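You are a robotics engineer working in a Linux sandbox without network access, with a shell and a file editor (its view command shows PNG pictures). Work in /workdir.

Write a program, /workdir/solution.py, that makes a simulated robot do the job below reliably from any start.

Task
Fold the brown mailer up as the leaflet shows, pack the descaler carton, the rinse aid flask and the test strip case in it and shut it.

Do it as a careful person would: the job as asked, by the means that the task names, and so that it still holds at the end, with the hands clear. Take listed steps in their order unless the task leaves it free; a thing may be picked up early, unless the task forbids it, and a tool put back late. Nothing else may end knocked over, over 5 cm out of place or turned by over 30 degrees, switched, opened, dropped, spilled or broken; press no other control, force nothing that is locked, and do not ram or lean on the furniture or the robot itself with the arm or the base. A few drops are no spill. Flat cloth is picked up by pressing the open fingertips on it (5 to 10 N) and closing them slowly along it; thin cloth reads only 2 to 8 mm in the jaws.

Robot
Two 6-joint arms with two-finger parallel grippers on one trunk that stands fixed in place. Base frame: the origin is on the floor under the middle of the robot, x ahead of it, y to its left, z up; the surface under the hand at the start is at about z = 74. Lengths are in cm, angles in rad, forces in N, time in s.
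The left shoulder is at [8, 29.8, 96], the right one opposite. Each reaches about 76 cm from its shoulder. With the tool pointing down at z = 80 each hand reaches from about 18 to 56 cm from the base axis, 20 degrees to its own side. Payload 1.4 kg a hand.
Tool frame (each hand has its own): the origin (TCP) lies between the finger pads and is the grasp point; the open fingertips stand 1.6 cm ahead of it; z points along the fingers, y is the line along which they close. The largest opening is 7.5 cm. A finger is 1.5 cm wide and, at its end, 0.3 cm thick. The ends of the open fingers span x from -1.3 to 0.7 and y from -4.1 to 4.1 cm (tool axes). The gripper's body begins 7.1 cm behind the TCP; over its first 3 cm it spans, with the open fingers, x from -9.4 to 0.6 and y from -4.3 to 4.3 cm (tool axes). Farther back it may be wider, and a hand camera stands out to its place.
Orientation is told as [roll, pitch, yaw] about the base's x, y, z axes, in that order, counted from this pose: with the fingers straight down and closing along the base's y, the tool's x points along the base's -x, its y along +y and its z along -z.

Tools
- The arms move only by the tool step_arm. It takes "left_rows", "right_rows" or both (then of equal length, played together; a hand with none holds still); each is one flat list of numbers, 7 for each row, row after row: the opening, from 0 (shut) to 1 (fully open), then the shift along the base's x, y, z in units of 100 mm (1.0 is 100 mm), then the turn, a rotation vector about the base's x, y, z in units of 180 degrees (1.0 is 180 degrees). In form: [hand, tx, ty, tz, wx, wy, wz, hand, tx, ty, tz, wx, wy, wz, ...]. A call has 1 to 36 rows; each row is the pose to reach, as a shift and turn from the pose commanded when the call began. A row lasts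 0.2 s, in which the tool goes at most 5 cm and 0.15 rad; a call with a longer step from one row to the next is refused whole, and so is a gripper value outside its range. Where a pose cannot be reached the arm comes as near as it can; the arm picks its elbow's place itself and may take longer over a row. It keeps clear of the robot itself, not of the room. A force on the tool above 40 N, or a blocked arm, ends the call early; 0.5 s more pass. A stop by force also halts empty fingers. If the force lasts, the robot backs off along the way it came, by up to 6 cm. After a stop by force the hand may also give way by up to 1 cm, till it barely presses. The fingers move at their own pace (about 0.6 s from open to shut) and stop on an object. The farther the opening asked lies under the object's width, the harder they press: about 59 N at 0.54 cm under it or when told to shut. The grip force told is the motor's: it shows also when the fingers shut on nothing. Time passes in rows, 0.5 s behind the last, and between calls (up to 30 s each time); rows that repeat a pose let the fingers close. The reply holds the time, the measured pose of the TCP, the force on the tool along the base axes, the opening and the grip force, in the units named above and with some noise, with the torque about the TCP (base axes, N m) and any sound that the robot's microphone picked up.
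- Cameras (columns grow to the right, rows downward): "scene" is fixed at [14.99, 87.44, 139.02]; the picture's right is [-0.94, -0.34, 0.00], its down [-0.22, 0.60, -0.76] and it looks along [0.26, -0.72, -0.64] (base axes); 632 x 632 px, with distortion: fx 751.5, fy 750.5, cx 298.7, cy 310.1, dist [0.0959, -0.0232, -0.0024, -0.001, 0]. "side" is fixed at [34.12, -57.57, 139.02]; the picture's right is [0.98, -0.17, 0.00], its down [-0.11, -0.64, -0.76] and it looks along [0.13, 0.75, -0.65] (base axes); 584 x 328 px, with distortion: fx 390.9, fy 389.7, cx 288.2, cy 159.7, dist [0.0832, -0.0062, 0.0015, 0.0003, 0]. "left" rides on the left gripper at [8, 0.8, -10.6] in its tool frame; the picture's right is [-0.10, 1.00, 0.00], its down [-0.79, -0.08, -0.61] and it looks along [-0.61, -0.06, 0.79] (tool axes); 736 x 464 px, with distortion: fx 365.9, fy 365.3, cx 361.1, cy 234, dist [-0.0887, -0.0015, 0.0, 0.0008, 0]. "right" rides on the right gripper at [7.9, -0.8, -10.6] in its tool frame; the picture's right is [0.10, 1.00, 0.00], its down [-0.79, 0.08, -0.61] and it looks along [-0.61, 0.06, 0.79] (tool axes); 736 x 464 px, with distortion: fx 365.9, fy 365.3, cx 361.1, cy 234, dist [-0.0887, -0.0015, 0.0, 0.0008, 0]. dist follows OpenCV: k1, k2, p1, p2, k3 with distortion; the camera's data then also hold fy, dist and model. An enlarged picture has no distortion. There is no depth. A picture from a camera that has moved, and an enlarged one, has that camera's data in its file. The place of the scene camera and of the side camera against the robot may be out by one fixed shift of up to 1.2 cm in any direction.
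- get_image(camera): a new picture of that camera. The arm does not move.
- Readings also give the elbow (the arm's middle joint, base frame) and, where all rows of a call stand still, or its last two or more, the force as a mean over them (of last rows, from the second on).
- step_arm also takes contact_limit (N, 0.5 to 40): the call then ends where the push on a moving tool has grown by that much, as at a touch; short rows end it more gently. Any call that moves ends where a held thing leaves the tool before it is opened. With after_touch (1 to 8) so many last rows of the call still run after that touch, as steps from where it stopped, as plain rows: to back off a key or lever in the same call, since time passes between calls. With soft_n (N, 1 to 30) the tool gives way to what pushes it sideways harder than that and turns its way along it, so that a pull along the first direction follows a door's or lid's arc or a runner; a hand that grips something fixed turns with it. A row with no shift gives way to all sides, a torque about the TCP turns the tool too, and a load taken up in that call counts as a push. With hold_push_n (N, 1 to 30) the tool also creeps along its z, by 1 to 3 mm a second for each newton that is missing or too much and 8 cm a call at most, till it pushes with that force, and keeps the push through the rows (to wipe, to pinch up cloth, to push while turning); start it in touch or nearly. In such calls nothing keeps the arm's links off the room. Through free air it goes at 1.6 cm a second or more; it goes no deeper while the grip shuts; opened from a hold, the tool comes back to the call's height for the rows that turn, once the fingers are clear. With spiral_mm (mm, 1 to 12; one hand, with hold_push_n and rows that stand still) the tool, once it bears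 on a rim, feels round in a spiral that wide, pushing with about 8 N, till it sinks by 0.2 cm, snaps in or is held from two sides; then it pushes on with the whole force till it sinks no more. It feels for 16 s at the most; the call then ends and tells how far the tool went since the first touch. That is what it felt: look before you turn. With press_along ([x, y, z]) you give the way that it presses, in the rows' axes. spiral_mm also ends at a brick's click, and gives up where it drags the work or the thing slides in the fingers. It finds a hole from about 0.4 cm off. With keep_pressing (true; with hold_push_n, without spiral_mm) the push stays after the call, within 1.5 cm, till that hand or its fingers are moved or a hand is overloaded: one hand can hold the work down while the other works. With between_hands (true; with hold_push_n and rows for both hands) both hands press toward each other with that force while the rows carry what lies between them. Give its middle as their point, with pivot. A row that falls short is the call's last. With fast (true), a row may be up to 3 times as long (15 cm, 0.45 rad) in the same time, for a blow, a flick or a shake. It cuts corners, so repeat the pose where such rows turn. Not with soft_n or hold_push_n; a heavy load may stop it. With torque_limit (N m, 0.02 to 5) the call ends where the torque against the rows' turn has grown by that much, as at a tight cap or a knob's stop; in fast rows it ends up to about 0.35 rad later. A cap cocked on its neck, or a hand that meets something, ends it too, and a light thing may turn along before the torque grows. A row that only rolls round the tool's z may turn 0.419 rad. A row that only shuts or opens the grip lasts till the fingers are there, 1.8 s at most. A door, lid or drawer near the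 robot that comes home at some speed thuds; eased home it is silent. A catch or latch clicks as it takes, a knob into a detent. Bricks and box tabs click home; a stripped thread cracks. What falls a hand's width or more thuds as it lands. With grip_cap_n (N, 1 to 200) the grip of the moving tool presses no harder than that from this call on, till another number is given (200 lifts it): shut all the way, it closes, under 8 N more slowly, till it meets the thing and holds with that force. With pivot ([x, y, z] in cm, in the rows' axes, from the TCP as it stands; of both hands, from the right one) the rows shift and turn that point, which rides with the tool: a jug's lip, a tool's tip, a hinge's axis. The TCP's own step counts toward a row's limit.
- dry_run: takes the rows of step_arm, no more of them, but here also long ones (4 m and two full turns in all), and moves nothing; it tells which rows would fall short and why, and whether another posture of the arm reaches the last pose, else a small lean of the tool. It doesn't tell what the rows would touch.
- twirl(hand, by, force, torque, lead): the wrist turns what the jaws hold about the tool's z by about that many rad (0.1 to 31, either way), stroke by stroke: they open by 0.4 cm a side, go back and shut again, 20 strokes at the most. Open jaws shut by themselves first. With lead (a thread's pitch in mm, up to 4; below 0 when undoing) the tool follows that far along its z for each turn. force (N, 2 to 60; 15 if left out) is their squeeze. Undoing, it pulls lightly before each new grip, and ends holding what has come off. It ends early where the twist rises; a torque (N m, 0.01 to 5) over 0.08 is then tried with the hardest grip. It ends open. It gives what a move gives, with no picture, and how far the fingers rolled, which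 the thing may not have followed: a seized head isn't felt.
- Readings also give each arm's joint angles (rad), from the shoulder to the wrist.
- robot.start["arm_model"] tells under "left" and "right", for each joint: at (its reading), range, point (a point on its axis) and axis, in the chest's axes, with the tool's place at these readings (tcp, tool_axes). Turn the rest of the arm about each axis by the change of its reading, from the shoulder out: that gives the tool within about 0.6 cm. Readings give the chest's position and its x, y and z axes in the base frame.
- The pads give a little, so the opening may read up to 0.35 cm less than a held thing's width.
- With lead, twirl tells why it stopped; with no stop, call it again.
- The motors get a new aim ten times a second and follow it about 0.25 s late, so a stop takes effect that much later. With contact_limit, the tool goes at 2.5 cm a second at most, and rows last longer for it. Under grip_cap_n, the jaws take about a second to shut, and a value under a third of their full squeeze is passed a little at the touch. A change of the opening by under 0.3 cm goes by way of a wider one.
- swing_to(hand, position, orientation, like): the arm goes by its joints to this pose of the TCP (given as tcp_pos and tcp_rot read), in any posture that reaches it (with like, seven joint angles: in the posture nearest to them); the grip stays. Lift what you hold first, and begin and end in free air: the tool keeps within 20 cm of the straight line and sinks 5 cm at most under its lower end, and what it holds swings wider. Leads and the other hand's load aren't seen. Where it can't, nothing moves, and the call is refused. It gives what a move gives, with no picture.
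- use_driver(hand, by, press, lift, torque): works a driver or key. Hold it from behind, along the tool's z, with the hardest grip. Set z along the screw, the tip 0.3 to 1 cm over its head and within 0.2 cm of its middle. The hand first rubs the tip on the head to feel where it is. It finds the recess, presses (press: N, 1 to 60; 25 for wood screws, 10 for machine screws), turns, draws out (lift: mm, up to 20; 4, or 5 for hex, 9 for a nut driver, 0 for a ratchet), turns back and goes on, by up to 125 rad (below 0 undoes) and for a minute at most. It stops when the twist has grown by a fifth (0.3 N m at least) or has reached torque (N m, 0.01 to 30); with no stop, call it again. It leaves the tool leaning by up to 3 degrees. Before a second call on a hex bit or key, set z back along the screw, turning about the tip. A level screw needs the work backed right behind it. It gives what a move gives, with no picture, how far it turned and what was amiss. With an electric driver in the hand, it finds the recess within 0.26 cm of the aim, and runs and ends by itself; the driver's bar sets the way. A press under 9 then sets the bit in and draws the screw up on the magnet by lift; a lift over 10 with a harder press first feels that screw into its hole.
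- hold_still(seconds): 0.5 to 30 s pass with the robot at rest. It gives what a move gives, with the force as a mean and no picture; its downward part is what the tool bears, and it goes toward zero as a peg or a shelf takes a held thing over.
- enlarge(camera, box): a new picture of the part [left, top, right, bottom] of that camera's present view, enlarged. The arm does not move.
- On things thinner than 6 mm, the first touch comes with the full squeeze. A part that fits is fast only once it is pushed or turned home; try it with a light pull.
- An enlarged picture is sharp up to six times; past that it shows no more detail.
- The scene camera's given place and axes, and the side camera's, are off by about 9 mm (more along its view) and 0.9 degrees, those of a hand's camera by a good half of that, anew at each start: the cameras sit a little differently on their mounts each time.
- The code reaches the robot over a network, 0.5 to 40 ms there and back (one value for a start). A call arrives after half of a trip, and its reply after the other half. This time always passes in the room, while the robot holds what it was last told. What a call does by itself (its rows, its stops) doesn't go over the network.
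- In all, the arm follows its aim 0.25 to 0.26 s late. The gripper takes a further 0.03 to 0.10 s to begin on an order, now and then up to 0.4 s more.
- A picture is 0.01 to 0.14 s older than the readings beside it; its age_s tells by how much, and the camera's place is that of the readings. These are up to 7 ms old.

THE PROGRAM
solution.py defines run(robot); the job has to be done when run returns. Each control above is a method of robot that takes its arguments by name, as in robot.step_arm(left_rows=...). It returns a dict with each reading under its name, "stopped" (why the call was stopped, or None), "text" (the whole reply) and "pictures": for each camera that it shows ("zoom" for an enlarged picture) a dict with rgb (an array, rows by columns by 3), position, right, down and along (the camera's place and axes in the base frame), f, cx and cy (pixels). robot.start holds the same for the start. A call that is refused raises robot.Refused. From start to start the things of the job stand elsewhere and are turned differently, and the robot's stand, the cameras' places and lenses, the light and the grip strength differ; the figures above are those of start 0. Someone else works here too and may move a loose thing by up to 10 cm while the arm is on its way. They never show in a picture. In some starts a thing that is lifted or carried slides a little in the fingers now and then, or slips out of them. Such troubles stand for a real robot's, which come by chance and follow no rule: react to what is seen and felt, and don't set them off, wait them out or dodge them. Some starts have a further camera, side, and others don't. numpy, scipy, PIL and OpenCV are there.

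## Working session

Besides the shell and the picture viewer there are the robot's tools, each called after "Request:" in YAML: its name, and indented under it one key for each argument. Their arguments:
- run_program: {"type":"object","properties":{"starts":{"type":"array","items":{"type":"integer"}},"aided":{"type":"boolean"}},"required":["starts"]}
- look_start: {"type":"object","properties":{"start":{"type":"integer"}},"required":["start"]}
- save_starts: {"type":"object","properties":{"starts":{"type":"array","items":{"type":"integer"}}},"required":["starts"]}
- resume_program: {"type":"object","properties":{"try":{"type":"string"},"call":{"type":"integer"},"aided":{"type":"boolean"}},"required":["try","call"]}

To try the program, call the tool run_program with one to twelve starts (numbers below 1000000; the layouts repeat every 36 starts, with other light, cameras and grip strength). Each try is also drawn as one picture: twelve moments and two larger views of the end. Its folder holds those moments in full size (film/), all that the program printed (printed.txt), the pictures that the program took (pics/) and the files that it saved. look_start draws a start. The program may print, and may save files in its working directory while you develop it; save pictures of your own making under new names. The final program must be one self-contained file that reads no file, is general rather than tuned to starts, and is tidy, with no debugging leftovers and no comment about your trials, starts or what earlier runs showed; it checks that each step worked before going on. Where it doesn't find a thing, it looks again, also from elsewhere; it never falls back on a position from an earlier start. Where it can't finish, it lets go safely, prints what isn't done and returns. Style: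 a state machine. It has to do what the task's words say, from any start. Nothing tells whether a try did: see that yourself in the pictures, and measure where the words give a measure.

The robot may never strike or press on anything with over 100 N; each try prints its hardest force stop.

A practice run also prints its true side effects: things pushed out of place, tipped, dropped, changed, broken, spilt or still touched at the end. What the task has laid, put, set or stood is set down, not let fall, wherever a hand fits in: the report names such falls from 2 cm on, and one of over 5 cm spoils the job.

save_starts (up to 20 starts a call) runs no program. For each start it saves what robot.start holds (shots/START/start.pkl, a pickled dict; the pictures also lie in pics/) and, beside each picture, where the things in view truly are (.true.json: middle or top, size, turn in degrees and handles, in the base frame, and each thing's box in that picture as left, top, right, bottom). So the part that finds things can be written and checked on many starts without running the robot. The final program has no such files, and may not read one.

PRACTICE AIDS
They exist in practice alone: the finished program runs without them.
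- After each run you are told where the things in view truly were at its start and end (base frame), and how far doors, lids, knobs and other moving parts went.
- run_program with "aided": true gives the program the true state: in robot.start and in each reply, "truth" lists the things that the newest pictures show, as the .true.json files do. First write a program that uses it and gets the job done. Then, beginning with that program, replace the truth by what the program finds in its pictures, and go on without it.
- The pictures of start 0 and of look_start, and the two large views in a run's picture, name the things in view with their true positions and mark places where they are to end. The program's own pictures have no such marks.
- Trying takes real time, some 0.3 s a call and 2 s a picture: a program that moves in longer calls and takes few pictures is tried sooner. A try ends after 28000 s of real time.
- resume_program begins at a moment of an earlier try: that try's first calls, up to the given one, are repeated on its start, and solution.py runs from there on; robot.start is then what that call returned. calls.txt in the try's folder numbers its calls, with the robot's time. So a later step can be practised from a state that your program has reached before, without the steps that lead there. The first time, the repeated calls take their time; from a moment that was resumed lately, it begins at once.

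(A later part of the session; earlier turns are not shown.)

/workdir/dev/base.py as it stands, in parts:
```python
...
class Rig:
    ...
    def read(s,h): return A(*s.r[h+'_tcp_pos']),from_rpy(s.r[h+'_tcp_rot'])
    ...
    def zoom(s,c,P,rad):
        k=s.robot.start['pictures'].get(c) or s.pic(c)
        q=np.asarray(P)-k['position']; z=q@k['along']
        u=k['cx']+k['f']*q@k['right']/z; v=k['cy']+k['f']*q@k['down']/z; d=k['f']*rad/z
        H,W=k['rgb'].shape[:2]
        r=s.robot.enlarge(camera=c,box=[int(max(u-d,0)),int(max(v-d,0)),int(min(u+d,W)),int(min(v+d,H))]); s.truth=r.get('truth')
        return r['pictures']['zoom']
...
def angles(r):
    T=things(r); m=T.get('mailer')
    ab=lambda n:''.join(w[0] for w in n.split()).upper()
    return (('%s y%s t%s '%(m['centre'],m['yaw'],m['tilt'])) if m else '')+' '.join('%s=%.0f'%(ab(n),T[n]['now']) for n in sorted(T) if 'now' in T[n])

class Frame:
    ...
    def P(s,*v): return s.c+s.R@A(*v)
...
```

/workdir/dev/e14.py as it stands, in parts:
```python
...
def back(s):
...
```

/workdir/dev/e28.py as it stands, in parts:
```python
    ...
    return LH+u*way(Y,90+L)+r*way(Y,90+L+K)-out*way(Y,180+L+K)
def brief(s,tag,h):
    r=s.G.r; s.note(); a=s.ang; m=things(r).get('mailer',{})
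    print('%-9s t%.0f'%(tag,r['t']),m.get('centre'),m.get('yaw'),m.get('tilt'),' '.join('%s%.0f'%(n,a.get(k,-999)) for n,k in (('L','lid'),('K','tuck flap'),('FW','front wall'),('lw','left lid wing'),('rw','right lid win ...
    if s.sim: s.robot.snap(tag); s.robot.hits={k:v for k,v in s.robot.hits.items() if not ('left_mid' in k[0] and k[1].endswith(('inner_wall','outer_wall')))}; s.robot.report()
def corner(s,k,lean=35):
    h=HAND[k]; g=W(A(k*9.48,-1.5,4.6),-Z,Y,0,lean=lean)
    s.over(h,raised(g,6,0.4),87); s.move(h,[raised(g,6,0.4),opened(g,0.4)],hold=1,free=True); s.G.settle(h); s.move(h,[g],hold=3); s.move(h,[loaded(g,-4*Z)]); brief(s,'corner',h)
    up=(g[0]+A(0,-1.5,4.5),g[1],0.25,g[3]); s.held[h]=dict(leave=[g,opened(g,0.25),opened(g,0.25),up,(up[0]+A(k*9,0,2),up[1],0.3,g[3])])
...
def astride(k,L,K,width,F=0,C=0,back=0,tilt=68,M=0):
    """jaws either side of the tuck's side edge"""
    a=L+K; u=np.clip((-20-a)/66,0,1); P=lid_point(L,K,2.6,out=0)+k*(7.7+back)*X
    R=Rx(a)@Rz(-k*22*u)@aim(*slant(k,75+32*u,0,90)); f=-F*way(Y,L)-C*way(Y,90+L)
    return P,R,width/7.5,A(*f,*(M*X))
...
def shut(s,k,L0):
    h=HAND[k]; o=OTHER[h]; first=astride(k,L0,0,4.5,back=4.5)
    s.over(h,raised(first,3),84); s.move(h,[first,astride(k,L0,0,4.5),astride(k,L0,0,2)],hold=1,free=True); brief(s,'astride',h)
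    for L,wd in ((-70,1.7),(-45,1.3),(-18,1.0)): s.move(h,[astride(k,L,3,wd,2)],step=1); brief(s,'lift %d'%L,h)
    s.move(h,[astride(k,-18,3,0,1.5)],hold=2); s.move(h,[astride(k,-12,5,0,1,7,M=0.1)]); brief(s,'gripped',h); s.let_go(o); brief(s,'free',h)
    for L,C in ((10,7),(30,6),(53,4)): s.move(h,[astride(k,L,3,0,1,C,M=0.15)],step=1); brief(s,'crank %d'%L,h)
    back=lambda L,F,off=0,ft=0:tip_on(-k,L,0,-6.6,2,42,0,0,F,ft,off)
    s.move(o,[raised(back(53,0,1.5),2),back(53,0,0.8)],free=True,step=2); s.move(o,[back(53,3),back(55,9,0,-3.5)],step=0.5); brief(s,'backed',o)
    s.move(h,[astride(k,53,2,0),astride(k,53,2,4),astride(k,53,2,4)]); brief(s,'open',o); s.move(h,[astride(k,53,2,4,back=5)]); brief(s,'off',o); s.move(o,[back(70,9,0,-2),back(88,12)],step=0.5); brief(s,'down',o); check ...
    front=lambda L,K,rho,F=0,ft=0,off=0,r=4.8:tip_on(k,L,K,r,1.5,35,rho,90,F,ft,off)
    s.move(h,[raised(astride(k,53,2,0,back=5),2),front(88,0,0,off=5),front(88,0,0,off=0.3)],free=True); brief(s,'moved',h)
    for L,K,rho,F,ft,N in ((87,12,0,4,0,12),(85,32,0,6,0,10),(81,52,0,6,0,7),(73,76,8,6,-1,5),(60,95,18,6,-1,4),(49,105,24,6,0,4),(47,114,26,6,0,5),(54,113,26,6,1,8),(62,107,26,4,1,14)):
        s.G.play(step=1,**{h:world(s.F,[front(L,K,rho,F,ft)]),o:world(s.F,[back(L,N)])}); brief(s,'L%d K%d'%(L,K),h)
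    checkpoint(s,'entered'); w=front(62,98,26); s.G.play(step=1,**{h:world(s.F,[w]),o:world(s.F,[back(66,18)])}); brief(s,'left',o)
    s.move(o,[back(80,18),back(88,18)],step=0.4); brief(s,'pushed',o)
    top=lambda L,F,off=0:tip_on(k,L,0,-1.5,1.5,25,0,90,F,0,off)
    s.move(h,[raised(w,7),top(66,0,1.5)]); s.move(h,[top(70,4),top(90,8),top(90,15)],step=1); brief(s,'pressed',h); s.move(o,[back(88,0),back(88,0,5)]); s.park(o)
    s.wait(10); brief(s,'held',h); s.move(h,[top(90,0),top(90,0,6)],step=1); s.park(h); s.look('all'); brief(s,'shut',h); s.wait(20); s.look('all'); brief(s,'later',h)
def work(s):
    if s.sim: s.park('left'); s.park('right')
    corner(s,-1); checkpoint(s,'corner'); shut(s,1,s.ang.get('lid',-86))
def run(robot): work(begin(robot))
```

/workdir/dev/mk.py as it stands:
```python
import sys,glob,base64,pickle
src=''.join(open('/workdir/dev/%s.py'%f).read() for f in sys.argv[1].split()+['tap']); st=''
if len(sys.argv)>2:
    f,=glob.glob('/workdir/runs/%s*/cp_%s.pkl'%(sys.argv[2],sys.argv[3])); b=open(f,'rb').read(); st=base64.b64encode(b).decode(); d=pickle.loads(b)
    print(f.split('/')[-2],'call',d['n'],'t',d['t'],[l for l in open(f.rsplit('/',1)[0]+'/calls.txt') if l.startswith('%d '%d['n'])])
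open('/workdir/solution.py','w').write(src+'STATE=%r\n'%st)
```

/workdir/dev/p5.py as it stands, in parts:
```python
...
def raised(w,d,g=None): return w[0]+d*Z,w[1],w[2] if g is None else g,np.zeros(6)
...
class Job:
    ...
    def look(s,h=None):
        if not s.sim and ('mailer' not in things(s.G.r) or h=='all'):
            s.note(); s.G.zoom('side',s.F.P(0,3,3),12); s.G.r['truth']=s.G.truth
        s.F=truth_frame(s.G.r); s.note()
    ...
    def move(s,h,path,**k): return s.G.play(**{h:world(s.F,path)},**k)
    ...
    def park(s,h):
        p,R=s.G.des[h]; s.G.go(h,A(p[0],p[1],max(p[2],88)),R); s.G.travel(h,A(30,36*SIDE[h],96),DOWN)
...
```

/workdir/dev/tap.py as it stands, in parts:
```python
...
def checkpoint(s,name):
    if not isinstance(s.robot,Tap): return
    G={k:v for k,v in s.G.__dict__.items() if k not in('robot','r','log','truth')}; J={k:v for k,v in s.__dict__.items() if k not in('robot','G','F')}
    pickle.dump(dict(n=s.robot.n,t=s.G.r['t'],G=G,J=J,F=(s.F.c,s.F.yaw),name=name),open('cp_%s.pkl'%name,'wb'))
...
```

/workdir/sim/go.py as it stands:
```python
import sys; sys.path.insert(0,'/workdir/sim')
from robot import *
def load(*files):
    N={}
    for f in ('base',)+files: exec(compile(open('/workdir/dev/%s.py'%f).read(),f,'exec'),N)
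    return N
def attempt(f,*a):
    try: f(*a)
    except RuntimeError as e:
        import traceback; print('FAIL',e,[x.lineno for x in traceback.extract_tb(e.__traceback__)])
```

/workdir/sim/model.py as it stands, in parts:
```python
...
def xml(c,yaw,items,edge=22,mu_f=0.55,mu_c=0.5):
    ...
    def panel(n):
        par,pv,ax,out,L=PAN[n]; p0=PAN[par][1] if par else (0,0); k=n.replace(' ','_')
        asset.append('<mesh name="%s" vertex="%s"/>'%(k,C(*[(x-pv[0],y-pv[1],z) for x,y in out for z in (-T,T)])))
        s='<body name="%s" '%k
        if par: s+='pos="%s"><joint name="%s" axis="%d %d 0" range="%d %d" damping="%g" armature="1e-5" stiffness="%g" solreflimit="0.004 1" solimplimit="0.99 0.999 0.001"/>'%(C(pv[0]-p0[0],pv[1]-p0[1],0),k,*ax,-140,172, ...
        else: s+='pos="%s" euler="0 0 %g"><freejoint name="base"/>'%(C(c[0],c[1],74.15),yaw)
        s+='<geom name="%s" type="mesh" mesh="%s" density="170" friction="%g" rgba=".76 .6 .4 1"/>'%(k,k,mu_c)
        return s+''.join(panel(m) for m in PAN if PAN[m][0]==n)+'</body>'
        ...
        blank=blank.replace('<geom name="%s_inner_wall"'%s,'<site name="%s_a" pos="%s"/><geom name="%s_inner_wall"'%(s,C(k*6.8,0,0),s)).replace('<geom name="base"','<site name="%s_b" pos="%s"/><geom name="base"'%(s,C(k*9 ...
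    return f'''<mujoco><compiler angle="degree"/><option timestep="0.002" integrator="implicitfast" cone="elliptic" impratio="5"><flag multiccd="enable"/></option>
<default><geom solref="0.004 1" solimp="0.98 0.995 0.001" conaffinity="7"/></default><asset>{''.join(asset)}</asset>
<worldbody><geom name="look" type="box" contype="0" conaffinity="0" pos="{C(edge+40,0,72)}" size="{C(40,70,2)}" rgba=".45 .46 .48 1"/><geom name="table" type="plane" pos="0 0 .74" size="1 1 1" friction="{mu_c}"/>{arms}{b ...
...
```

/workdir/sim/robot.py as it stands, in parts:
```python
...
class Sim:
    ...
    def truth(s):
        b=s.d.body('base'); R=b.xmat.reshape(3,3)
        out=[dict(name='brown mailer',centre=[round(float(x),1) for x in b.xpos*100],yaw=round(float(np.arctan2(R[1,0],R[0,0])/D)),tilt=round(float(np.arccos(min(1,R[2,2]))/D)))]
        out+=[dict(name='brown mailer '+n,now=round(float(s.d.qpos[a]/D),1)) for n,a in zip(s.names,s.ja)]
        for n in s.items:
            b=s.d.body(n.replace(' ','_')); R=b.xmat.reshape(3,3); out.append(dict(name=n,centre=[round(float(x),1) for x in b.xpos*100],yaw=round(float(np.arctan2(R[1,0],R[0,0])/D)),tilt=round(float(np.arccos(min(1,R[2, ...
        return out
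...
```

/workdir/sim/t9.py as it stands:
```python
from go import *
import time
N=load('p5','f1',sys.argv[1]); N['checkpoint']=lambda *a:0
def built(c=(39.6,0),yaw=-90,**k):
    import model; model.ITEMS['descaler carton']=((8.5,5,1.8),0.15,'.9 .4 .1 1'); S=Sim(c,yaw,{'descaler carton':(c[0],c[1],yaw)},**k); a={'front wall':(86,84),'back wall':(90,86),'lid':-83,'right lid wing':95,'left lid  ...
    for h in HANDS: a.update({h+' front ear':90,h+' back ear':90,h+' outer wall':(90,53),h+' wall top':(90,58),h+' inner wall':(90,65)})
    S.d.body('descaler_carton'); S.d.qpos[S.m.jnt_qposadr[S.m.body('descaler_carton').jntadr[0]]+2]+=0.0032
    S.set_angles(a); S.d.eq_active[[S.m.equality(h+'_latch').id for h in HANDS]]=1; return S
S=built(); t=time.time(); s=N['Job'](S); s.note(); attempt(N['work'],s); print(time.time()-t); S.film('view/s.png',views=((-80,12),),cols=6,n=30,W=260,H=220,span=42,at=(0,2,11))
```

```bash
cd /workdir; python3 - <<'E'
s=open('/workdir/dev/e28.py').read()
s=s.replace("back(55,9,0,-3.5)","back(60,15,0,-6)").replace("[back(70,9,0,-2),back(88,12)]","[back(72,15,0,-3),back(88,15)]")
open('/workdir/dev/e28.py','w').write(s)
E
sim/run sim/t9.py e28 2>&1| cut -c1-200 | tail -n +12
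```

```text
crank 53  t29 [39.1, 0.6, 74.2] -91 0 L49 K5 FW84 lw102 rw95 e [-0.5 -0.7  0.4] F [ 2.  4. 16.]
backed    t34 [38.3, 0.7, 74.1] -88 0 L54 K-0 FW84 lw102 rw95 e [ 0.9 -0.5  0.9] F [ 0. 10. 13.]
open      t35 [36.3, 1.0, 74.1] -88 0 L34 K1 FW84 lw102 rw95 e [ 1.6 -0.2  2.1] F [-1.  4. 11.]
off       t36 [34.4, 1.2, 74.1] -80 0 L-6 K-0 FW84 lw102 rw92 e [3. 2. 5.] F [-0.  2.  4.]
   hits: left_plate/lid t35-36 1.5N
down      t37 [33.5, 1.2, 74.1] -77 0 L-7 K-0 FW84 lw102 rw92 e [3.5 2.3 6. ] F [-0.  3.  5.]
moved     t41 [33.5, 1.2, 74.1] -77 0 L-7 K-0 FW85 lw102 rw92 e [-0.  -0.  -0.1] F [2. 1. 7.]
L87 K12   t42 [33.4, 1.2, 74.1] -76 0 L-7 K-0 FW85 lw102 rw92 e [-1.   0.4  1.1] F [1. 1. 7.]
L85 K32   t43 [33.4, 1.2, 74.1] -76 0 L-7 K-0 FW85 lw102 rw92 e [-1.1 -0.6  1. ] F [-1. -0.  7.]
L81 K52   t43 [33.4, 1.2, 74.1] -76 0 L-11 K-0 FW85 lw102 rw93 e [-0.9 -1.2  0.7] F [  6. -10.   5.]
   hits: right_plate/right_lid_wing t43-43 0.7N
L73 K76   t44 [33.5, 0.8, 74.1] -71 0 L-12 K-0 FW85 lw102 rw92 e [-0.2 -2.9 -0.7] F [-6.  9. -3.]
   hits: left_plate/lid t44-44 1.5N; right_plate/right_lid_wing t44-44 2.3N
L60 K95   t45 [33.5, 0.8, 74.1] -71 0 L-8 K-0 FW85 lw102 rw92 e [-0.1 -3.2 -1.5] F [-6. 10. -2.]
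L49 K105  t46 [33.5, 0.8, 74.1] -71 0 L-8 K-0 FW85 lw102 rw92 e [-0.6 -2.4 -0.7] F [-6. 10. -2.]
L47 K114  t47 [33.5, 0.8, 74.1] -70 0 L-8 K-0 FW85 lw102 rw92 e [-0.3 -2.5 -1.4] F [-2.  1.  4.]
L54 K113  t48 [33.3, 0.8, 74.1] -69 0 L-6 K-0 FW85 lw102 rw89 e [-0.5 -2.5 -1. ] F [1. 1. 8.]
   hits: right_mid-1/right_lid_wing t48-48 0.3N
L62 K107  t49 [32.3, 0.7, 74.1] -65 0 L-8 K-0 FW85 lw102 rw92 e [-0.6 -1.8 -0.6] F [1. 1. 8.]
   hits: right_mid-1/right_lid_wing t48-49 0.4N
left      t50 [31.8, 0.7, 74.1] -63 0 L-7 K-0 FW85 lw102 rw92 e [3.1 5.3 5. ] F [-0.  2.  5.]
pushed    t51 [31.5, 0.6, 74.1] -62 0 L-7 K-0 FW85 lw102 rw92 e [4.  3.3 7. ] F [2. 2. 5.]
pressed   t56 [31.8, 0.8, 75.9] -62 19 L21 K-2 FW84 lw102 rw82 e [-0.5 -0.5  0.7] F [ 1.  0. 18.]
   hits: right_plate/tuck_flap t53-56 4.2N; right_mid-1/right_lid_wing t54-56 2.5N; right_plate/right_lid_wing t54-56 9.0N; left_stalk/left_lid_wing t55-56 2.3N; left_plate/lid t56-56 2.0N
held      t71 [31.7, -0.1, 76.5] -55 26 L32 K-0 FW84 lw102 rw88 e [-1.8  0.4  2. ] F [ 0.  0. 14.]
   hits: left_plate/lid t56-56 2.7N; left_stalk/left_lid_wing t56-57 3.3N; right_plate/tuck_flap t56-71 4.0N; right_plate/right_lid_wing t56-71 11.6N; right_mid-1/right_lid_wing t56-69 4.6N; left_mid-
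shut      t79 [31.1, -0.6, 74.1] -54 0 L-8 K-0 FW84 lw102 rw86 e [-0. -0. -0.] F [8. 9. 3.]
   hits: right_plate/tuck_flap t71-71 1.0N; right_plate/right_lid_wing t71-72 7.8N; right_mid1/front_wall t71-72 1.8N
later     t99 [31.1, -0.6, 74.1] -54 0 L-8 K-0 FW85 lw102 rw86 e [0. 0. 0.] F [8. 8. 3.]
14.102728128433228
```

```bash
cd /workdir; cat > sim/t11.py <<'E'
from go import *
src=open('sim/t9.py').read().split('S=built()')[0]; exec(src)
S=built(); s=N['Job'](S); s.note(); t0,t1=float(sys.argv[2]),float(sys.argv[3]); old=S.note
def note():
    old()
    if t0<S.d.time<t1:
        f=np.zeros(6); C={}
        for i,c in enumerate(S.d.contact):
            a,b=S.m.geom(c.geom1).name,S.m.geom(c.geom2).name; mujoco.mj_contactForce(S.m,S.d,i,f); F=s.F.R.T@(c.frame.reshape(3,3).T@f[:3])
            if 'tip' in b or 'mid' in b or 'table'==b: a,b,F=b,a,-F
            if 'tip' in a or 'mid' in a or a=='table': k=a[:1]+a[-6:] if a!='table' else a; C[k+'/'+b[:6]*(a!='table')]=C.get(k+'/'+b[:6]*(a!='table'),0)+F
        T={x['name']:x for x in S.truth()}; print('%.1f'%S.d.time,T['brown mailer']['centre'][:2],'L',T['brown mailer lid']['now'],'K',T['brown mailer tuck flap']['now'],*['%s%s'%(k,np.round(v,1)) for k,v in C.items() if abs(v).max()>0.1])
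    if S.d.time>t1: raise RuntimeError('end')
S.note=note; attempt(N['work'],s)
E
sim/run sim/t11.py e28 31.5 35.5 | tail -22 | cut -c1-220
```

```text
   hits: left_tail-1/left_lid_wing t22-22 0.4N
crank 10  t26 [38.6, 0.6, 74.1] -91 0 L6 K4 FW84 lw102 rw95 e [-0.5  0.2  1.4] F [ 2. 11.  3.]
crank 30  t27 [38.7, 0.6, 74.2] -91 0 L26 K4 FW85 lw102 rw95 e [-0.5 -0.2  1. ] F [-1. 10. -1.]
crank 53  t29 [39.1, 0.6, 74.2] -91 0 L49 K5 FW84 lw102 rw95 e [-0.5 -0.7  0.4] F [ 2.  4. 16.]
32.0 [39.4, 0.7] L 49.4 K 4.6 table/[ 2.  -0.5  4.5] rt_tip1/tuck_f[-0.4  0.8  8. ] r_tip-1/tuck_f[-1.6 -1.1 -8.4]
32.2 [39.5, 0.7] L 49.3 K 4.9 table/[ 1.  -0.2  3.3] rt_tip1/tuck_f[-0.7  1.1  8.1] r_tip-1/tuck_f[-0.3 -0.8 -9. ]
32.4 [39.3, 0.7] L 49.7 K 4.8 table/[ 2.  -0.3  4.1] rt_tip1/tuck_f[-1.2  1.2  7.4] r_tip-1/tuck_f[-0.8 -0.9 -8.4]
32.6 [39.0, 0.6] L 50.7 K 4.0 table/[0.  2.6 5.1] lt_tip1/lid[-1.  -2.5 -4.2] rt_tip1/tuck_f[ 1.8 17.1 24.8] r_tip-1/tuck_f[ -0.9 -17.3 -24. ]
32.8 [38.9, 0.6] L 51.9 K 2.3 table/[-0.5 -0.4 10.1] lt_tip1/lid[ 1.6 -1.9 -7. ] rt_tip1/tuck_f[-0.2 23.6 28.9] r_tip-1/tuck_f[ -0.9 -21.2 -29.9]
33.0 [38.8, 0.6] L 52.6 K 0.2 table/[0.3 0.9 3.9] rt_tip1/tuck_f[ 0.4 17.3  8.5] r_tip-1/tuck_f[ -0.6 -17.4 -10.9]
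33.2 [38.7, 0.6] L 53.7 K -0.3 table/[ 1.4 -0.4 25.6] lt_tip1/lid[ -1.4  -2.8 -23.1] rt_tip1/tuck_f[-8.7 23.5 21.4] r_tip-1/tuck_f[  8.6 -18.3 -21. ]
33.7 [38.3, 0.7] L 53.7 K -0.1 table/[ 2.3  0.8 23.2] lt_tip1/lid[  3.5 -15.4 -12.6] rt_tip1/lid[ -1.4   8.  -16.4] rt_tip1/tuck_f[-2.6  2.8 21.8] r_tip-1/lid[ -1.2   6.3 -13. ] r_tip-1/tuck_f[-0.4 -1.6 -0.8]
backed    t34 [38.3, 0.7, 74.1] -88 0 L54 K-0 FW84 lw102 rw95 e [ 0.9 -0.5  0.9] F [ 0. 10. 13.]
33.9 [38.2, 0.7] L 53.3 K 0.6 table/[-4.2  6.  31. ] lt_tip1/lid[  6.8  -6.6 -32.7] rt_tip1/tuck_f[-1.7  2.  12.7] r_tip-1/tuck_f[-0.9 -1.1 -8.2]
34.1 [37.9, 0.7] L 52.0 K -0.2 table/[ 1.6  2.3 11.5] lt_tip1/lid[-1.2 -1.3 -7.3] rt_tip1/tuck_f[-0.3 25.4 12.5] r_tip-1/tuck_f[ -0.4 -25.8 -13.4]
34.3 [37.6, 0.8] L 42.7 K 1.3 table/[-0.1  1.4  3.2]
34.5 [37.2, 0.8] L 37.9 K 1.7 table/[0.9 1.7 4.7] r_tip-1/tuck_f[-0.6 -0.3 -1.2]
35.0 [36.3, 1.0] L 34.5 K 1.3 table/[-1.9  3.5 14.9] lt_tip1/back_w[  1.2  -0.6 -10.6] lt_tip1/lid[ 1.  -2.4 -1. ] r_tip-1/tuck_f[-0.4 -0.6 -1.2]
open      t35 [36.3, 1.0, 74.1] -88 0 L34 K1 FW84 lw102 rw95 e [ 1.6 -0.2  2.1] F [-1.  4. 11.]
35.2 [36.3, 1.0] L 29.8 K 0.8 table/[-3.1  3.4 16.3] lt_tip1/back_w[  1.8   3.  -11.6] lt_tip1/lid[ 1.7 -5.1 -2.4] r_tip-1/tuck_f[-0.2 -1.8 -1.2]
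35.4 [35.7, 1.1] L -1.6 K -0.1 table/[-0.3  0.1  0.6]
FAIL end [8, 44, 32, 96, 109, 67, 101, 51, 13]
```

```bash
cd /workdir; cp sim/model.py sim/model_old.py; sed -i 's/<default><geom solref="0.004 1" solimp="0.98 0.995 0.001"/<default><geom solref="0.008 1.2" solimp="0.98 0.995 0.001"/; s/armature="1e-5"/armature="1e-4"/; s/impratio="5"/impratio="20"/; s/<flag multiccd="enable"\/>/<flag multiccd="enable"\/>/' sim/model.py; sed -i 's/<freejoint name="base"\/>/<joint name="base" type="free" armature="0.0005" damping="0.001"\/>/' sim/model.py; sim/run sim/t11.py e28 31.5 36.5 | tail -22 | cut -c1-220
```

```text
32.6 [40.1, -0.5] L 53.5 K 1.8 table/[-1.5 -0.6  8.1] lt_tip1/lid[ 0.4 -1.8 -4.7] rt_tip1/tuck_f[ 0.5 12.  14.1] rt_mid1/tuck_f[ 0.5 11.2 12.9] r_tip-1/tuck_f[  0.  -10.6 -14.4] r_mid-1/tuck_f[  0.1 -10.2 -13.9]
32.8 [40.1, -0.6] L 54.4 K 0.6 table/[-1.6 -0.9 11. ] lt_tip1/lid[ 0.9 -1.8 -8.5] rt_tip1/tuck_f[ 1.9 11.5 13.6] rt_mid1/tuck_f[-1.4  9.4 13.2] r_tip-1/tuck_f[  1.6  -7.9 -15.4] r_mid-1/tuck_f[ -1.3 -10.  -11.8]
33.0 [40.0, -0.6] L 56.0 K -1.4 table/[0.5 3.6 7.4] lt_tip1/lid[-3.  -3.5 -5.9] rt_tip1/tuck_f[ 3.2 14.4 11.7] rt_mid1/tuck_f[-1.7 12.8  9. ] r_tip-1/tuck_f[  4.3 -14.1 -10.9] r_mid-1/tuck_f[ -3.3 -14.2  -8.7]
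33.2 [39.9, -0.6] L 57.7 K -3.8 table/[ 4.3 -4.3 18.4] lt_tip1/lid[  1.1  -1.4 -15.7] rt_tip1/tuck_f[ 3.  11.6 13.2] rt_mid1/tuck_f[-3.4  9.1 14.6] r_tip-1/tuck_f[ -0.6  -6.2 -18.5] r_mid-1/tuck_f[-4.3 -8.5 -9.9]
33.7 [39.7, -0.7] L 60.0 K -6.9 table/[ 3.4 -3.4 19. ] lt_tip1/lid[  0.4  -1.4 -16.7] rt_tip1/tuck_f[ 1.1 11.2 13.4] rt_mid1/tuck_f[-1.2  9.7 15.1] r_tip-1/tuck_f[ -1.   -9.  -17.9] r_mid-1/tuck_f[ -2.6  -7.  -10.8]
backed    t34 [39.7, -0.7, 74.1] -89 0 L60 K-7 FW85 lw102 rw95 e [0.1 0.2 0. ] F [ 2. 14. 15.]
   hits: right_mid1/tuck_flap t29-34 10.6N; right_mid-1/tuck_flap t29-34 11.0N
33.9 [39.7, -0.7] L 60.2 K -7.2 table/[ 5.3 -3.5 18.4] lt_tip1/lid[ -0.2  -2.4 -14.9] rt_tip1/tuck_f[-0.4 10.3 14. ] rt_mid1/tuck_f[-0.6 10.5 14.6] r_tip-1/tuck_f[ -2.2  -9.1 -17.9] r_mid-1/tuck_f[ -1.9  -5.8 -12.1]
34.1 [39.6, -0.7] L 60.6 K -7.9 table/[ 1.2 -2.3 18.8] lt_tip1/lid[  1.1  -0.4 -16.8] rt_tip1/tuck_f[-1.7 16.9  9.9] rt_mid1/tuck_f[-3.4 15.5  8.1] r_tip-1/tuck_f[  4.  -13.8  -9.2] r_mid-1/tuck_f[ -1.2 -15.8  -8.5]
34.3 [39.6, -0.6] L 62.6 K -4.1 table/[ 0.8 -0.8 15.9] lt_tip1/lid[  0.1  -1.6 -15.1] rt_tip1/tuck_f[-0.9  2.5  1.4]
34.5 [39.5, -0.6] L 64.6 K -4.6 table/[-0.1 -0.3 15. ] lt_tip1/lid[  0.2  -1.  -14.7] rt_tip1/tuck_f[-0.2  1.3  1.7]
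35.0 [39.3, -0.6] L 64.8 K -4.5 table/[-0.3 -2.4 16.9] lt_tip1/lid[  1.3   0.2 -15.7] rt_tip1/tuck_f[-1.   2.4  1.3]
open      t35 [39.3, -0.6, 74.1] -89 0 L65 K-4 FW85 lw102 rw95 e [0.1 0.8 0.4] F [ 2. 10. 14.]
   hits: right_mid1/tuck_flap t34-34 9.7N; right_mid-1/tuck_flap t34-34 10.3N
35.2 [39.2, -0.6] L 64.6 K -6.1 table/[-3.2 -0.2 17.7] lt_tip1/lid[  1.7  -2.3 -18. ] rt_tip1/tuck_f[1.5 2.5 2.4]
35.4 [39.1, -0.6] L 62.8 K -3.0 table/[-3.2 -0.8 17.3] lt_tip1/lid[  2.4  -0.7 -18.9] rt_tip1/tuck_f[1.  2.  3.2]
35.9 [38.7, -0.3] L 88.0 K 0.1 table/[ 2.6 -0.7 10.5] lt_tip1/lid[-2.6  0.7 -8.4]
off       t36 [38.7, -0.3, 74.1] -88 0 L88 K0 FW85 lw102 rw95 e [0.6 1.7 2. ] F [ 3.  2. 11.]
36.1 [38.6, -0.3] L 88.3 K -0.2 table/[ 1.6 -1.2 12.2] lt_tip1/lid[-1.5  1.3 -9.3]
36.3 [38.6, -0.3] L 88.4 K -0.4 table/[-0.2  0.4 15.8] lt_tip1/lid[  0.2  -0.3 -13.7]
36.5 [38.5, -0.2] L 88.4 K -0.6 table/[-1.4 -1.4 17.5] lt_tip1/lid[  1.5   1.3 -16.6]
FAIL end [8, 44, 32, 96, 109, 67, 95, 51, 13]
```

```bash
cd /workdir; sed -i "s/if not ('left_mid' in k\[0\] and k\[1\].endswith(('inner_wall','outer_wall')))/if not ('_mid' in k[0] and k[1].endswith(('inner_wall','outer_wall','tuck_flap')))/" dev/e28.py; sim/run sim/t9.py e28 2>&1| cut -c1-200 | tail -n +12
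```

```text
open      t35 [39.3, -0.6, 74.1] -89 0 L65 K-4 FW85 lw102 rw95 e [0.1 0.8 0.4] F [ 2. 10. 14.]
off       t36 [38.7, -0.3, 74.1] -88 0 L88 K0 FW85 lw102 rw95 e [0.6 1.7 2. ] F [ 3.  2. 11.]
down      t37 [38.2, -0.2, 74.1] -87 0 L89 K-1 FW85 lw102 rw95 e [0.9 1.7 0.1] F [-4.  3. 23.]
moved     t41 [37.2, -0.0, 74.1] -86 0 L89 K-1 FW85 lw102 rw95 e [-0.  -0.  -0.1] F [2. 1. 7.]
L87 K12   t42 [37.1, -0.0, 74.1] -86 0 L88 K3 FW85 lw102 rw95 e [-0.3  0.1 -0.1] F [ 2. -0. 14.]
L85 K32   t43 [37.1, -0.0, 74.1] -86 0 L94 K6 FW91 lw102 rw95 e [-0.3 -0.3 -1.1] F [ 6. -7. 22.]
L81 K52   t43 [37.2, -0.0, 74.1] -86 0 L94 K7 FW91 lw102 rw95 e [-0.3  0.3 -1.6] F [ 13. -18.  22.]
L73 K76   t44 [37.9, 0.2, 74.1] -87 0 L87 K0 FW90 lw102 rw95 e [ 0.6 -3.2 -2. ] F [-4.  4.  3.]
L60 K95   t45 [37.9, 0.2, 74.1] -87 0 L66 K0 FW90 lw102 rw95 e [ 0.4 -3.7 -2.1] F [-6. 10. -1.]
L49 K105  t46 [37.8, 0.2, 74.1] -87 0 L58 K1 FW90 lw102 rw95 e [-0.1 -2.9 -1.4] F [-7. 10. -2.]
   hits: right_plate/tuck_flap t46-46 1.0N
L47 K114  t47 [37.7, 0.3, 74.1] -87 0 L56 K1 FW90 lw102 rw95 e [-0.2 -2.7 -1.7] F [-2.  2.  5.]
   hits: right_plate/tuck_flap t47-47 0.4N
L54 K113  t48 [37.1, 0.4, 74.1] -85 0 L68 K0 FW90 lw102 rw95 e [-0.5 -2.5 -1. ] F [1. 1. 8.]
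   hits: right_plate/tuck_flap t47-47 0.5N
L62 K107  t49 [36.3, 0.5, 74.1] -84 0 L88 K0 FW90 lw102 rw95 e [-0.6 -1.8 -0.6] F [1. 1. 8.]
left      t50 [35.9, 0.6, 74.1] -84 0 L88 K0 FW90 lw102 rw95 e [0.9 3.9 1.6] F [ 1. 13. 12.]
pushed    t51 [35.4, 0.7, 74.1] -83 0 L88 K-0 FW90 lw102 rw95 e [1.1 4.2 0.1] F [-4.  3. 27.]
pressed   t56 [35.1, 0.7, 74.1] -83 0 L89 K-0 FW91 lw102 rw95 e [-1.4  1.5  0. ] F [-1.  6. 26.]
held      t71 [34.8, 0.9, 74.1] -82 0 L88 K-0 FW90 lw102 rw95 e [-1.2  1.7 -0. ] F [ 1.  1. 25.]
shut      t79 [34.5, 0.8, 74.1] -83 0 L21 K0 FW89 lw102 rw95 e [-0. -0. -0.] F [ 3. 12.  3.]
later     t99 [34.5, 0.8, 74.1] -83 0 L21 K0 FW88 lw102 rw95 e [0. 0. 0.] F [ 3. 11.  3.]
14.137561798095703
```

```bash
cd /workdir; python3 - <<'E'
s=open('/workdir/dev/e28.py').read()
s=s.replace('''def brief(s,tag,h):
    r=s.G.r; s.note();''','''def brief(s,tag,h):
    if not s.sim: s.G.zoom('side',s.F.P(0,1,10),14); s.G.r['truth']=s.G.truth
    r=s.G.r; s.note();''')
s=s.replace("brief(s,'down',o); checkpoint(s,'down')","brief(s,'down',o); s.look(); checkpoint(s,'down')").replace("brief(s,'corner',h)","brief(s,'corner',h); s.look()")
s=s.replace("brief(s,'crank %d'%L,h)\n","brief(s,'crank %d'%L,h)\n    checkpoint(s,'cranked')\n")
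s=s.replace("    s.move(h,[raised(astride(k,53,2,0,back=5),2)","    s.move(o,[back(88,11)]); s.move(h,[raised(astride(k,53,2,0,back=5),2)").replace("back(88,15)]","back(88,12)]")
s=s.replace("shut(s,1,s.ang.get('lid',-86))","shut(s,1,s.ang.get('lid',-86))").replace("    if s.sim: s.park('left'); s.park('right')\n","    if s.sim: s.park('left'); s.park('right')\n    else: s.G.zoom('side',s.F.P(0,16,7),8); print(angles(s.G.truth)); s.G.r['truth']=s.G.truth; s.note()\n")
open('/workdir/dev/e28.py','w').write(s)
E
sim/run dev/mk.py "base p5 f1 e28" 047 side2
```

```text
047_start20 call 369 t 688.6 ['369 688.6 s enlarge\n']
```

Request:
resume_program:
  try: "047_start20"
  call: 369
  aided: true

```text
start 20: the program crashed; ended at 730 s after 53 calls; force stops 0; side effects: kit box flap is still touched; kit box right dust is still touched; picture: runs/048_start20/film.png
truly, at the start (base frame, cm): brown mailer middle [41.6, -2.1, 74.1], turned -83.0 degrees; descaler carton middle [42.7, -38.3, 74.9], turned -108.0 degrees; brown mailer inside top [42.0, -2.0, 74.3], turned -83.0 degrees; rinse aid flask middle [62.6, 20.5, 75.0], turned 138.0 degrees; test strip case middle [63.7, -33.5, 74.8], turned 97.0 degrees; brown mailer right front ear middle [34.5, -15.0, 74.1], turned to -0.0 degrees (shut 90.0, open 0.0); brown mailer front wall middle [32.9, -3.2, 74.1], turned to -0.0 degrees (shut 90.0, open 0.0); brown mailer right outer wall middle [43.3, -15.3, 74.1], turned to -0.0 degrees (shut 90.0, open 0.0); brown mailer right wall top middle [43.7, -19.0, 74.1], turned to 0.0 degrees (shut 90.0, open 0.0); brown mailer right inner wall middle [44.2, -22.7, 74.1], turned to 0.0 degrees (shut 90.0, open 0.0); brown mailer right back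 ear middle [51.7, -12.8, 74.1], turned to 0.0 degrees (shut 90.0, open 0.0); brown mailer left inner wall middle [39.1, 18.6, 74.1], turned to 0.0 degrees (shut 90.0, open 0.0); cream pot middle [63.3, 61.0, 77.1], turned 90.0 degrees; brown mailer left front ear middle [31.5, 8.6, 74.1], turned to -0.0 degrees (shut 90.0, open 0.0); brown mailer back wall middle [50.4, -1.0, 74.1], turned to -0.0 degrees (shut 90.0, open 0.0); brown mailer left wall top middle [39.5, 14.9, 74.1], turned to 0.0 degrees (shut 90.0, open 0.0)
truly, at the end (base frame, cm): brown mailer middle [31.1, -6.8, 74.1], turned -49.0 degrees; descaler carton middle [42.7, -38.3, 74.9], turned -108.0 degrees; rinse aid flask middle [62.6, 20.5, 75.0], turned 138.0 degrees; test strip case middle [63.7, -33.5, 74.8], turned 97.0 degrees; brown mailer right lid wing middle [37.2, -13.1, 84.4], turned to 88.3 degrees (shut 90.0, open 0.0); brown mailer back wall middle [35.1, -3.4, 77.6], turned to 91.1 degrees (shut 90.0, open 0.0); brown mailer left inner wall middle [25.1, 0.1, 77.7], turned to 95.8 degrees (shut 90.0, open 0.0); brown mailer left outer wall middle [24.6, 0.6, 77.6], turned to 89.6 degrees (shut 90.0, open 0.0); brown mailer right wall top middle [37.3, -14.1, 81.1], turned to 89.8 degrees (shut 90.0, open 0.0); brown mailer left wall top middle [24.9, 0.4, 81.1], turned to 83.6 degrees (shut 90.0, open 0.0); brown mailer left lid wing middle [26.2, -0.2, 84.4], turned to 101.7 degrees (shut 90.0, open 0.0); brown mailer tuck flap middle [30.1, -7.6, 93.0], turned to -0.2 degrees (shut 90.0, open 0.0); brown mailer left front ear middle [22.4, -1.7, 77.6], turned to 89.7 degrees (shut 90.0, open 0.0); brown mailer lid middle [33.2, -5.0, 85.7], turned to 27.3 degrees (shut 90.0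, open 0.0); brown mailer right inner wall middle [37.0, -13.8, 77.7], turned to 89.6 degrees (shut 90.0, open 0.0); brown mailer right outer wall middle [37.5, -14.3, 77.6], turned to 89.6 degrees (shut 90.0, open 0.0)
truly, parts that move: brown mailer right front ear turns from 90 (shut) to 0 (open) degrees: -0 at the start, -0 to 90 on the way, 89.6 at the end; brown mailer front wall turns from 90 (shut) to 0 (open) degrees: -0 at the start, -0 to 85.7 on the way, 85.6 at the end; brown mailer right outer wall turns from 90 (shut) to 0 (open) degrees: -0 at the start, -0 to 90.3 on the way, 89.6 at the end; brown mailer right wall top turns from 90 (shut) to 0 (open) degrees: 0 at the start, 0 to 91.4 on the way, 89.8 at the end; brown mailer right inner wall turns from 90 (shut) to 0 (open) degrees: 0 at the start, 0 to 89.8 on the way, 89.6 at the end; brown mailer right back ear turns from 90 (shut) to 0 (open) degrees: 0 at the start, 0 to 0 on the way, 0 at the end; brown mailer left inner wall turns from 90 (shut) to 0 (open) degrees: 0 at the start, 0 to 113.8 on the way, 95.8 at the end; brown mailer left front ear turns from 90 (shut) to 0 (open) degrees: -0 at the start, -0 to 91.8 on the way, 89.7 at the end
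-72 K0 FW86 lw102 rw92 e [-0.4  0.8 -0.2] F [-0.  3. -2.]
lift -45  t706 [39.6, -1.1, 74.2] -85.0 0 L-44 K0 FW86 lw102 rw92 e [-0.5  0.6 -0.9] F [ 1.  3. -1.]
lift -18  t708 [39.3, -1.2, 74.2] -86.0 0 L-24 K10 FW86 lw103 rw92 e [-1.   0.2  0.1] F [1. 9. 1.]
gripped   t710 [39.1, -1.2, 74.2] -87.0 0 L-24 K22 FW86 lw103 rw92 e [-1.3 -0.6  0.8] F [3. 8. 5.]
free      t714 [38.1, -0.8, 74.1] -87.0 0 L-24 K18 FW86 lw102 rw92 e [-0.8  0.3  0.7] F [2. 5. 7.]
crank 10  t716 [38.0, -0.8, 74.2] -86.0 0 L-0 K14 FW86 lw102 rw92 e [-0.8  0.4  0. ] F [2. 1. 8.]
crank 30  t718 [38.2, -0.9, 75.7] -86.0 17 L50 K0 FW86 lw102 rw92 e [-0.7  0.5  0.8] F [0. 2. 1.]
crank 53  t719 [40.1, -0.9, 74.2] -86.0 0 L58 K-1 FW86 lw102 rw92 e [-0.7  0.5  1. ] F [ 1. -0.  3.]
backed    t724 [40.3, -1.1, 74.1] -87.0 0 L62 K-6 FW86 lw102 rw92 e [ 0.4 -1.2  0.9] F [ 1.  7. 11.]
open      t726 [34.1, -0.9, 74.2] -69.0 0 L36 K-0 FW86 lw102 rw91 e [3.7 3.  5.9] F [-0. -1. -0.]
off       t727 [35.5, -5.6, 74.4] -71.0 2 L31 K-0 FW86 lw102 rw89 e [3.8 3.  6. ] F [ 0. -1.  0.]
down      t728 [34.9, -5.5, 74.2] -74.0 0 L33 K-0 FW86 lw102 rw89 e [3.4 1.7 5.4] F [0. 0. 1.]
Traceback (most recent call last):
  File "solution.py", line 403, in run
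    def run(robot): work(begin(robot))
                    ~~~~^^^^^^^^^^^^^^
  File "solution.py", line 402, in work
    corner(s,-1); checkpoint(s,'corner'); shut(s,1,s.ang.get('lid',-86))
                                          ~~~~^^^^^^^^^^^^^^^^^^^^^^^^^^
  File "solution.py", line 391, in shut
    s.move(o,[back(88,11)]); s.move(h,[raised(astride(k,53,2,0,back=5),2),front(88,0,0,off=5),front(88,0,0,off=0.3)],free=True); brief(s,'moved',h)
                             ~~~~~~^^^^^^^^^^^^^^^^^^^^^^^^^^^^^^^^^^^^^^^^^^^^^^^^^^^^^^^^^^^^^^^^^^^^^^^^^^^^^^^^^^^^^^^^^^^^
  File "solution.py", line 294, in move
    def move(s,h,path,**k): return s.G.play(**{h:world(s.F,path)},**k)
                                   ~~~~~~~~^^^^^^^^^^^^^^^^^^^^^^^^^^^
  File "solution.py", line 100, in play
    if margin(h,p,R)<0: raise RuntimeError('out of reach %s %s %s'%(h,p,ik(h,p,R)))
                        ^^^^^^^^^^^^^^^^^^^^^^^^^^^^^^^^^^^^^^^^^^^^^^^^^^^^^^^^^^^
RuntimeError: out of reach right [ 34.92 -15.83  89.51] [-0.07  0.26  2.45  0.45  0.15 -2.57]
```

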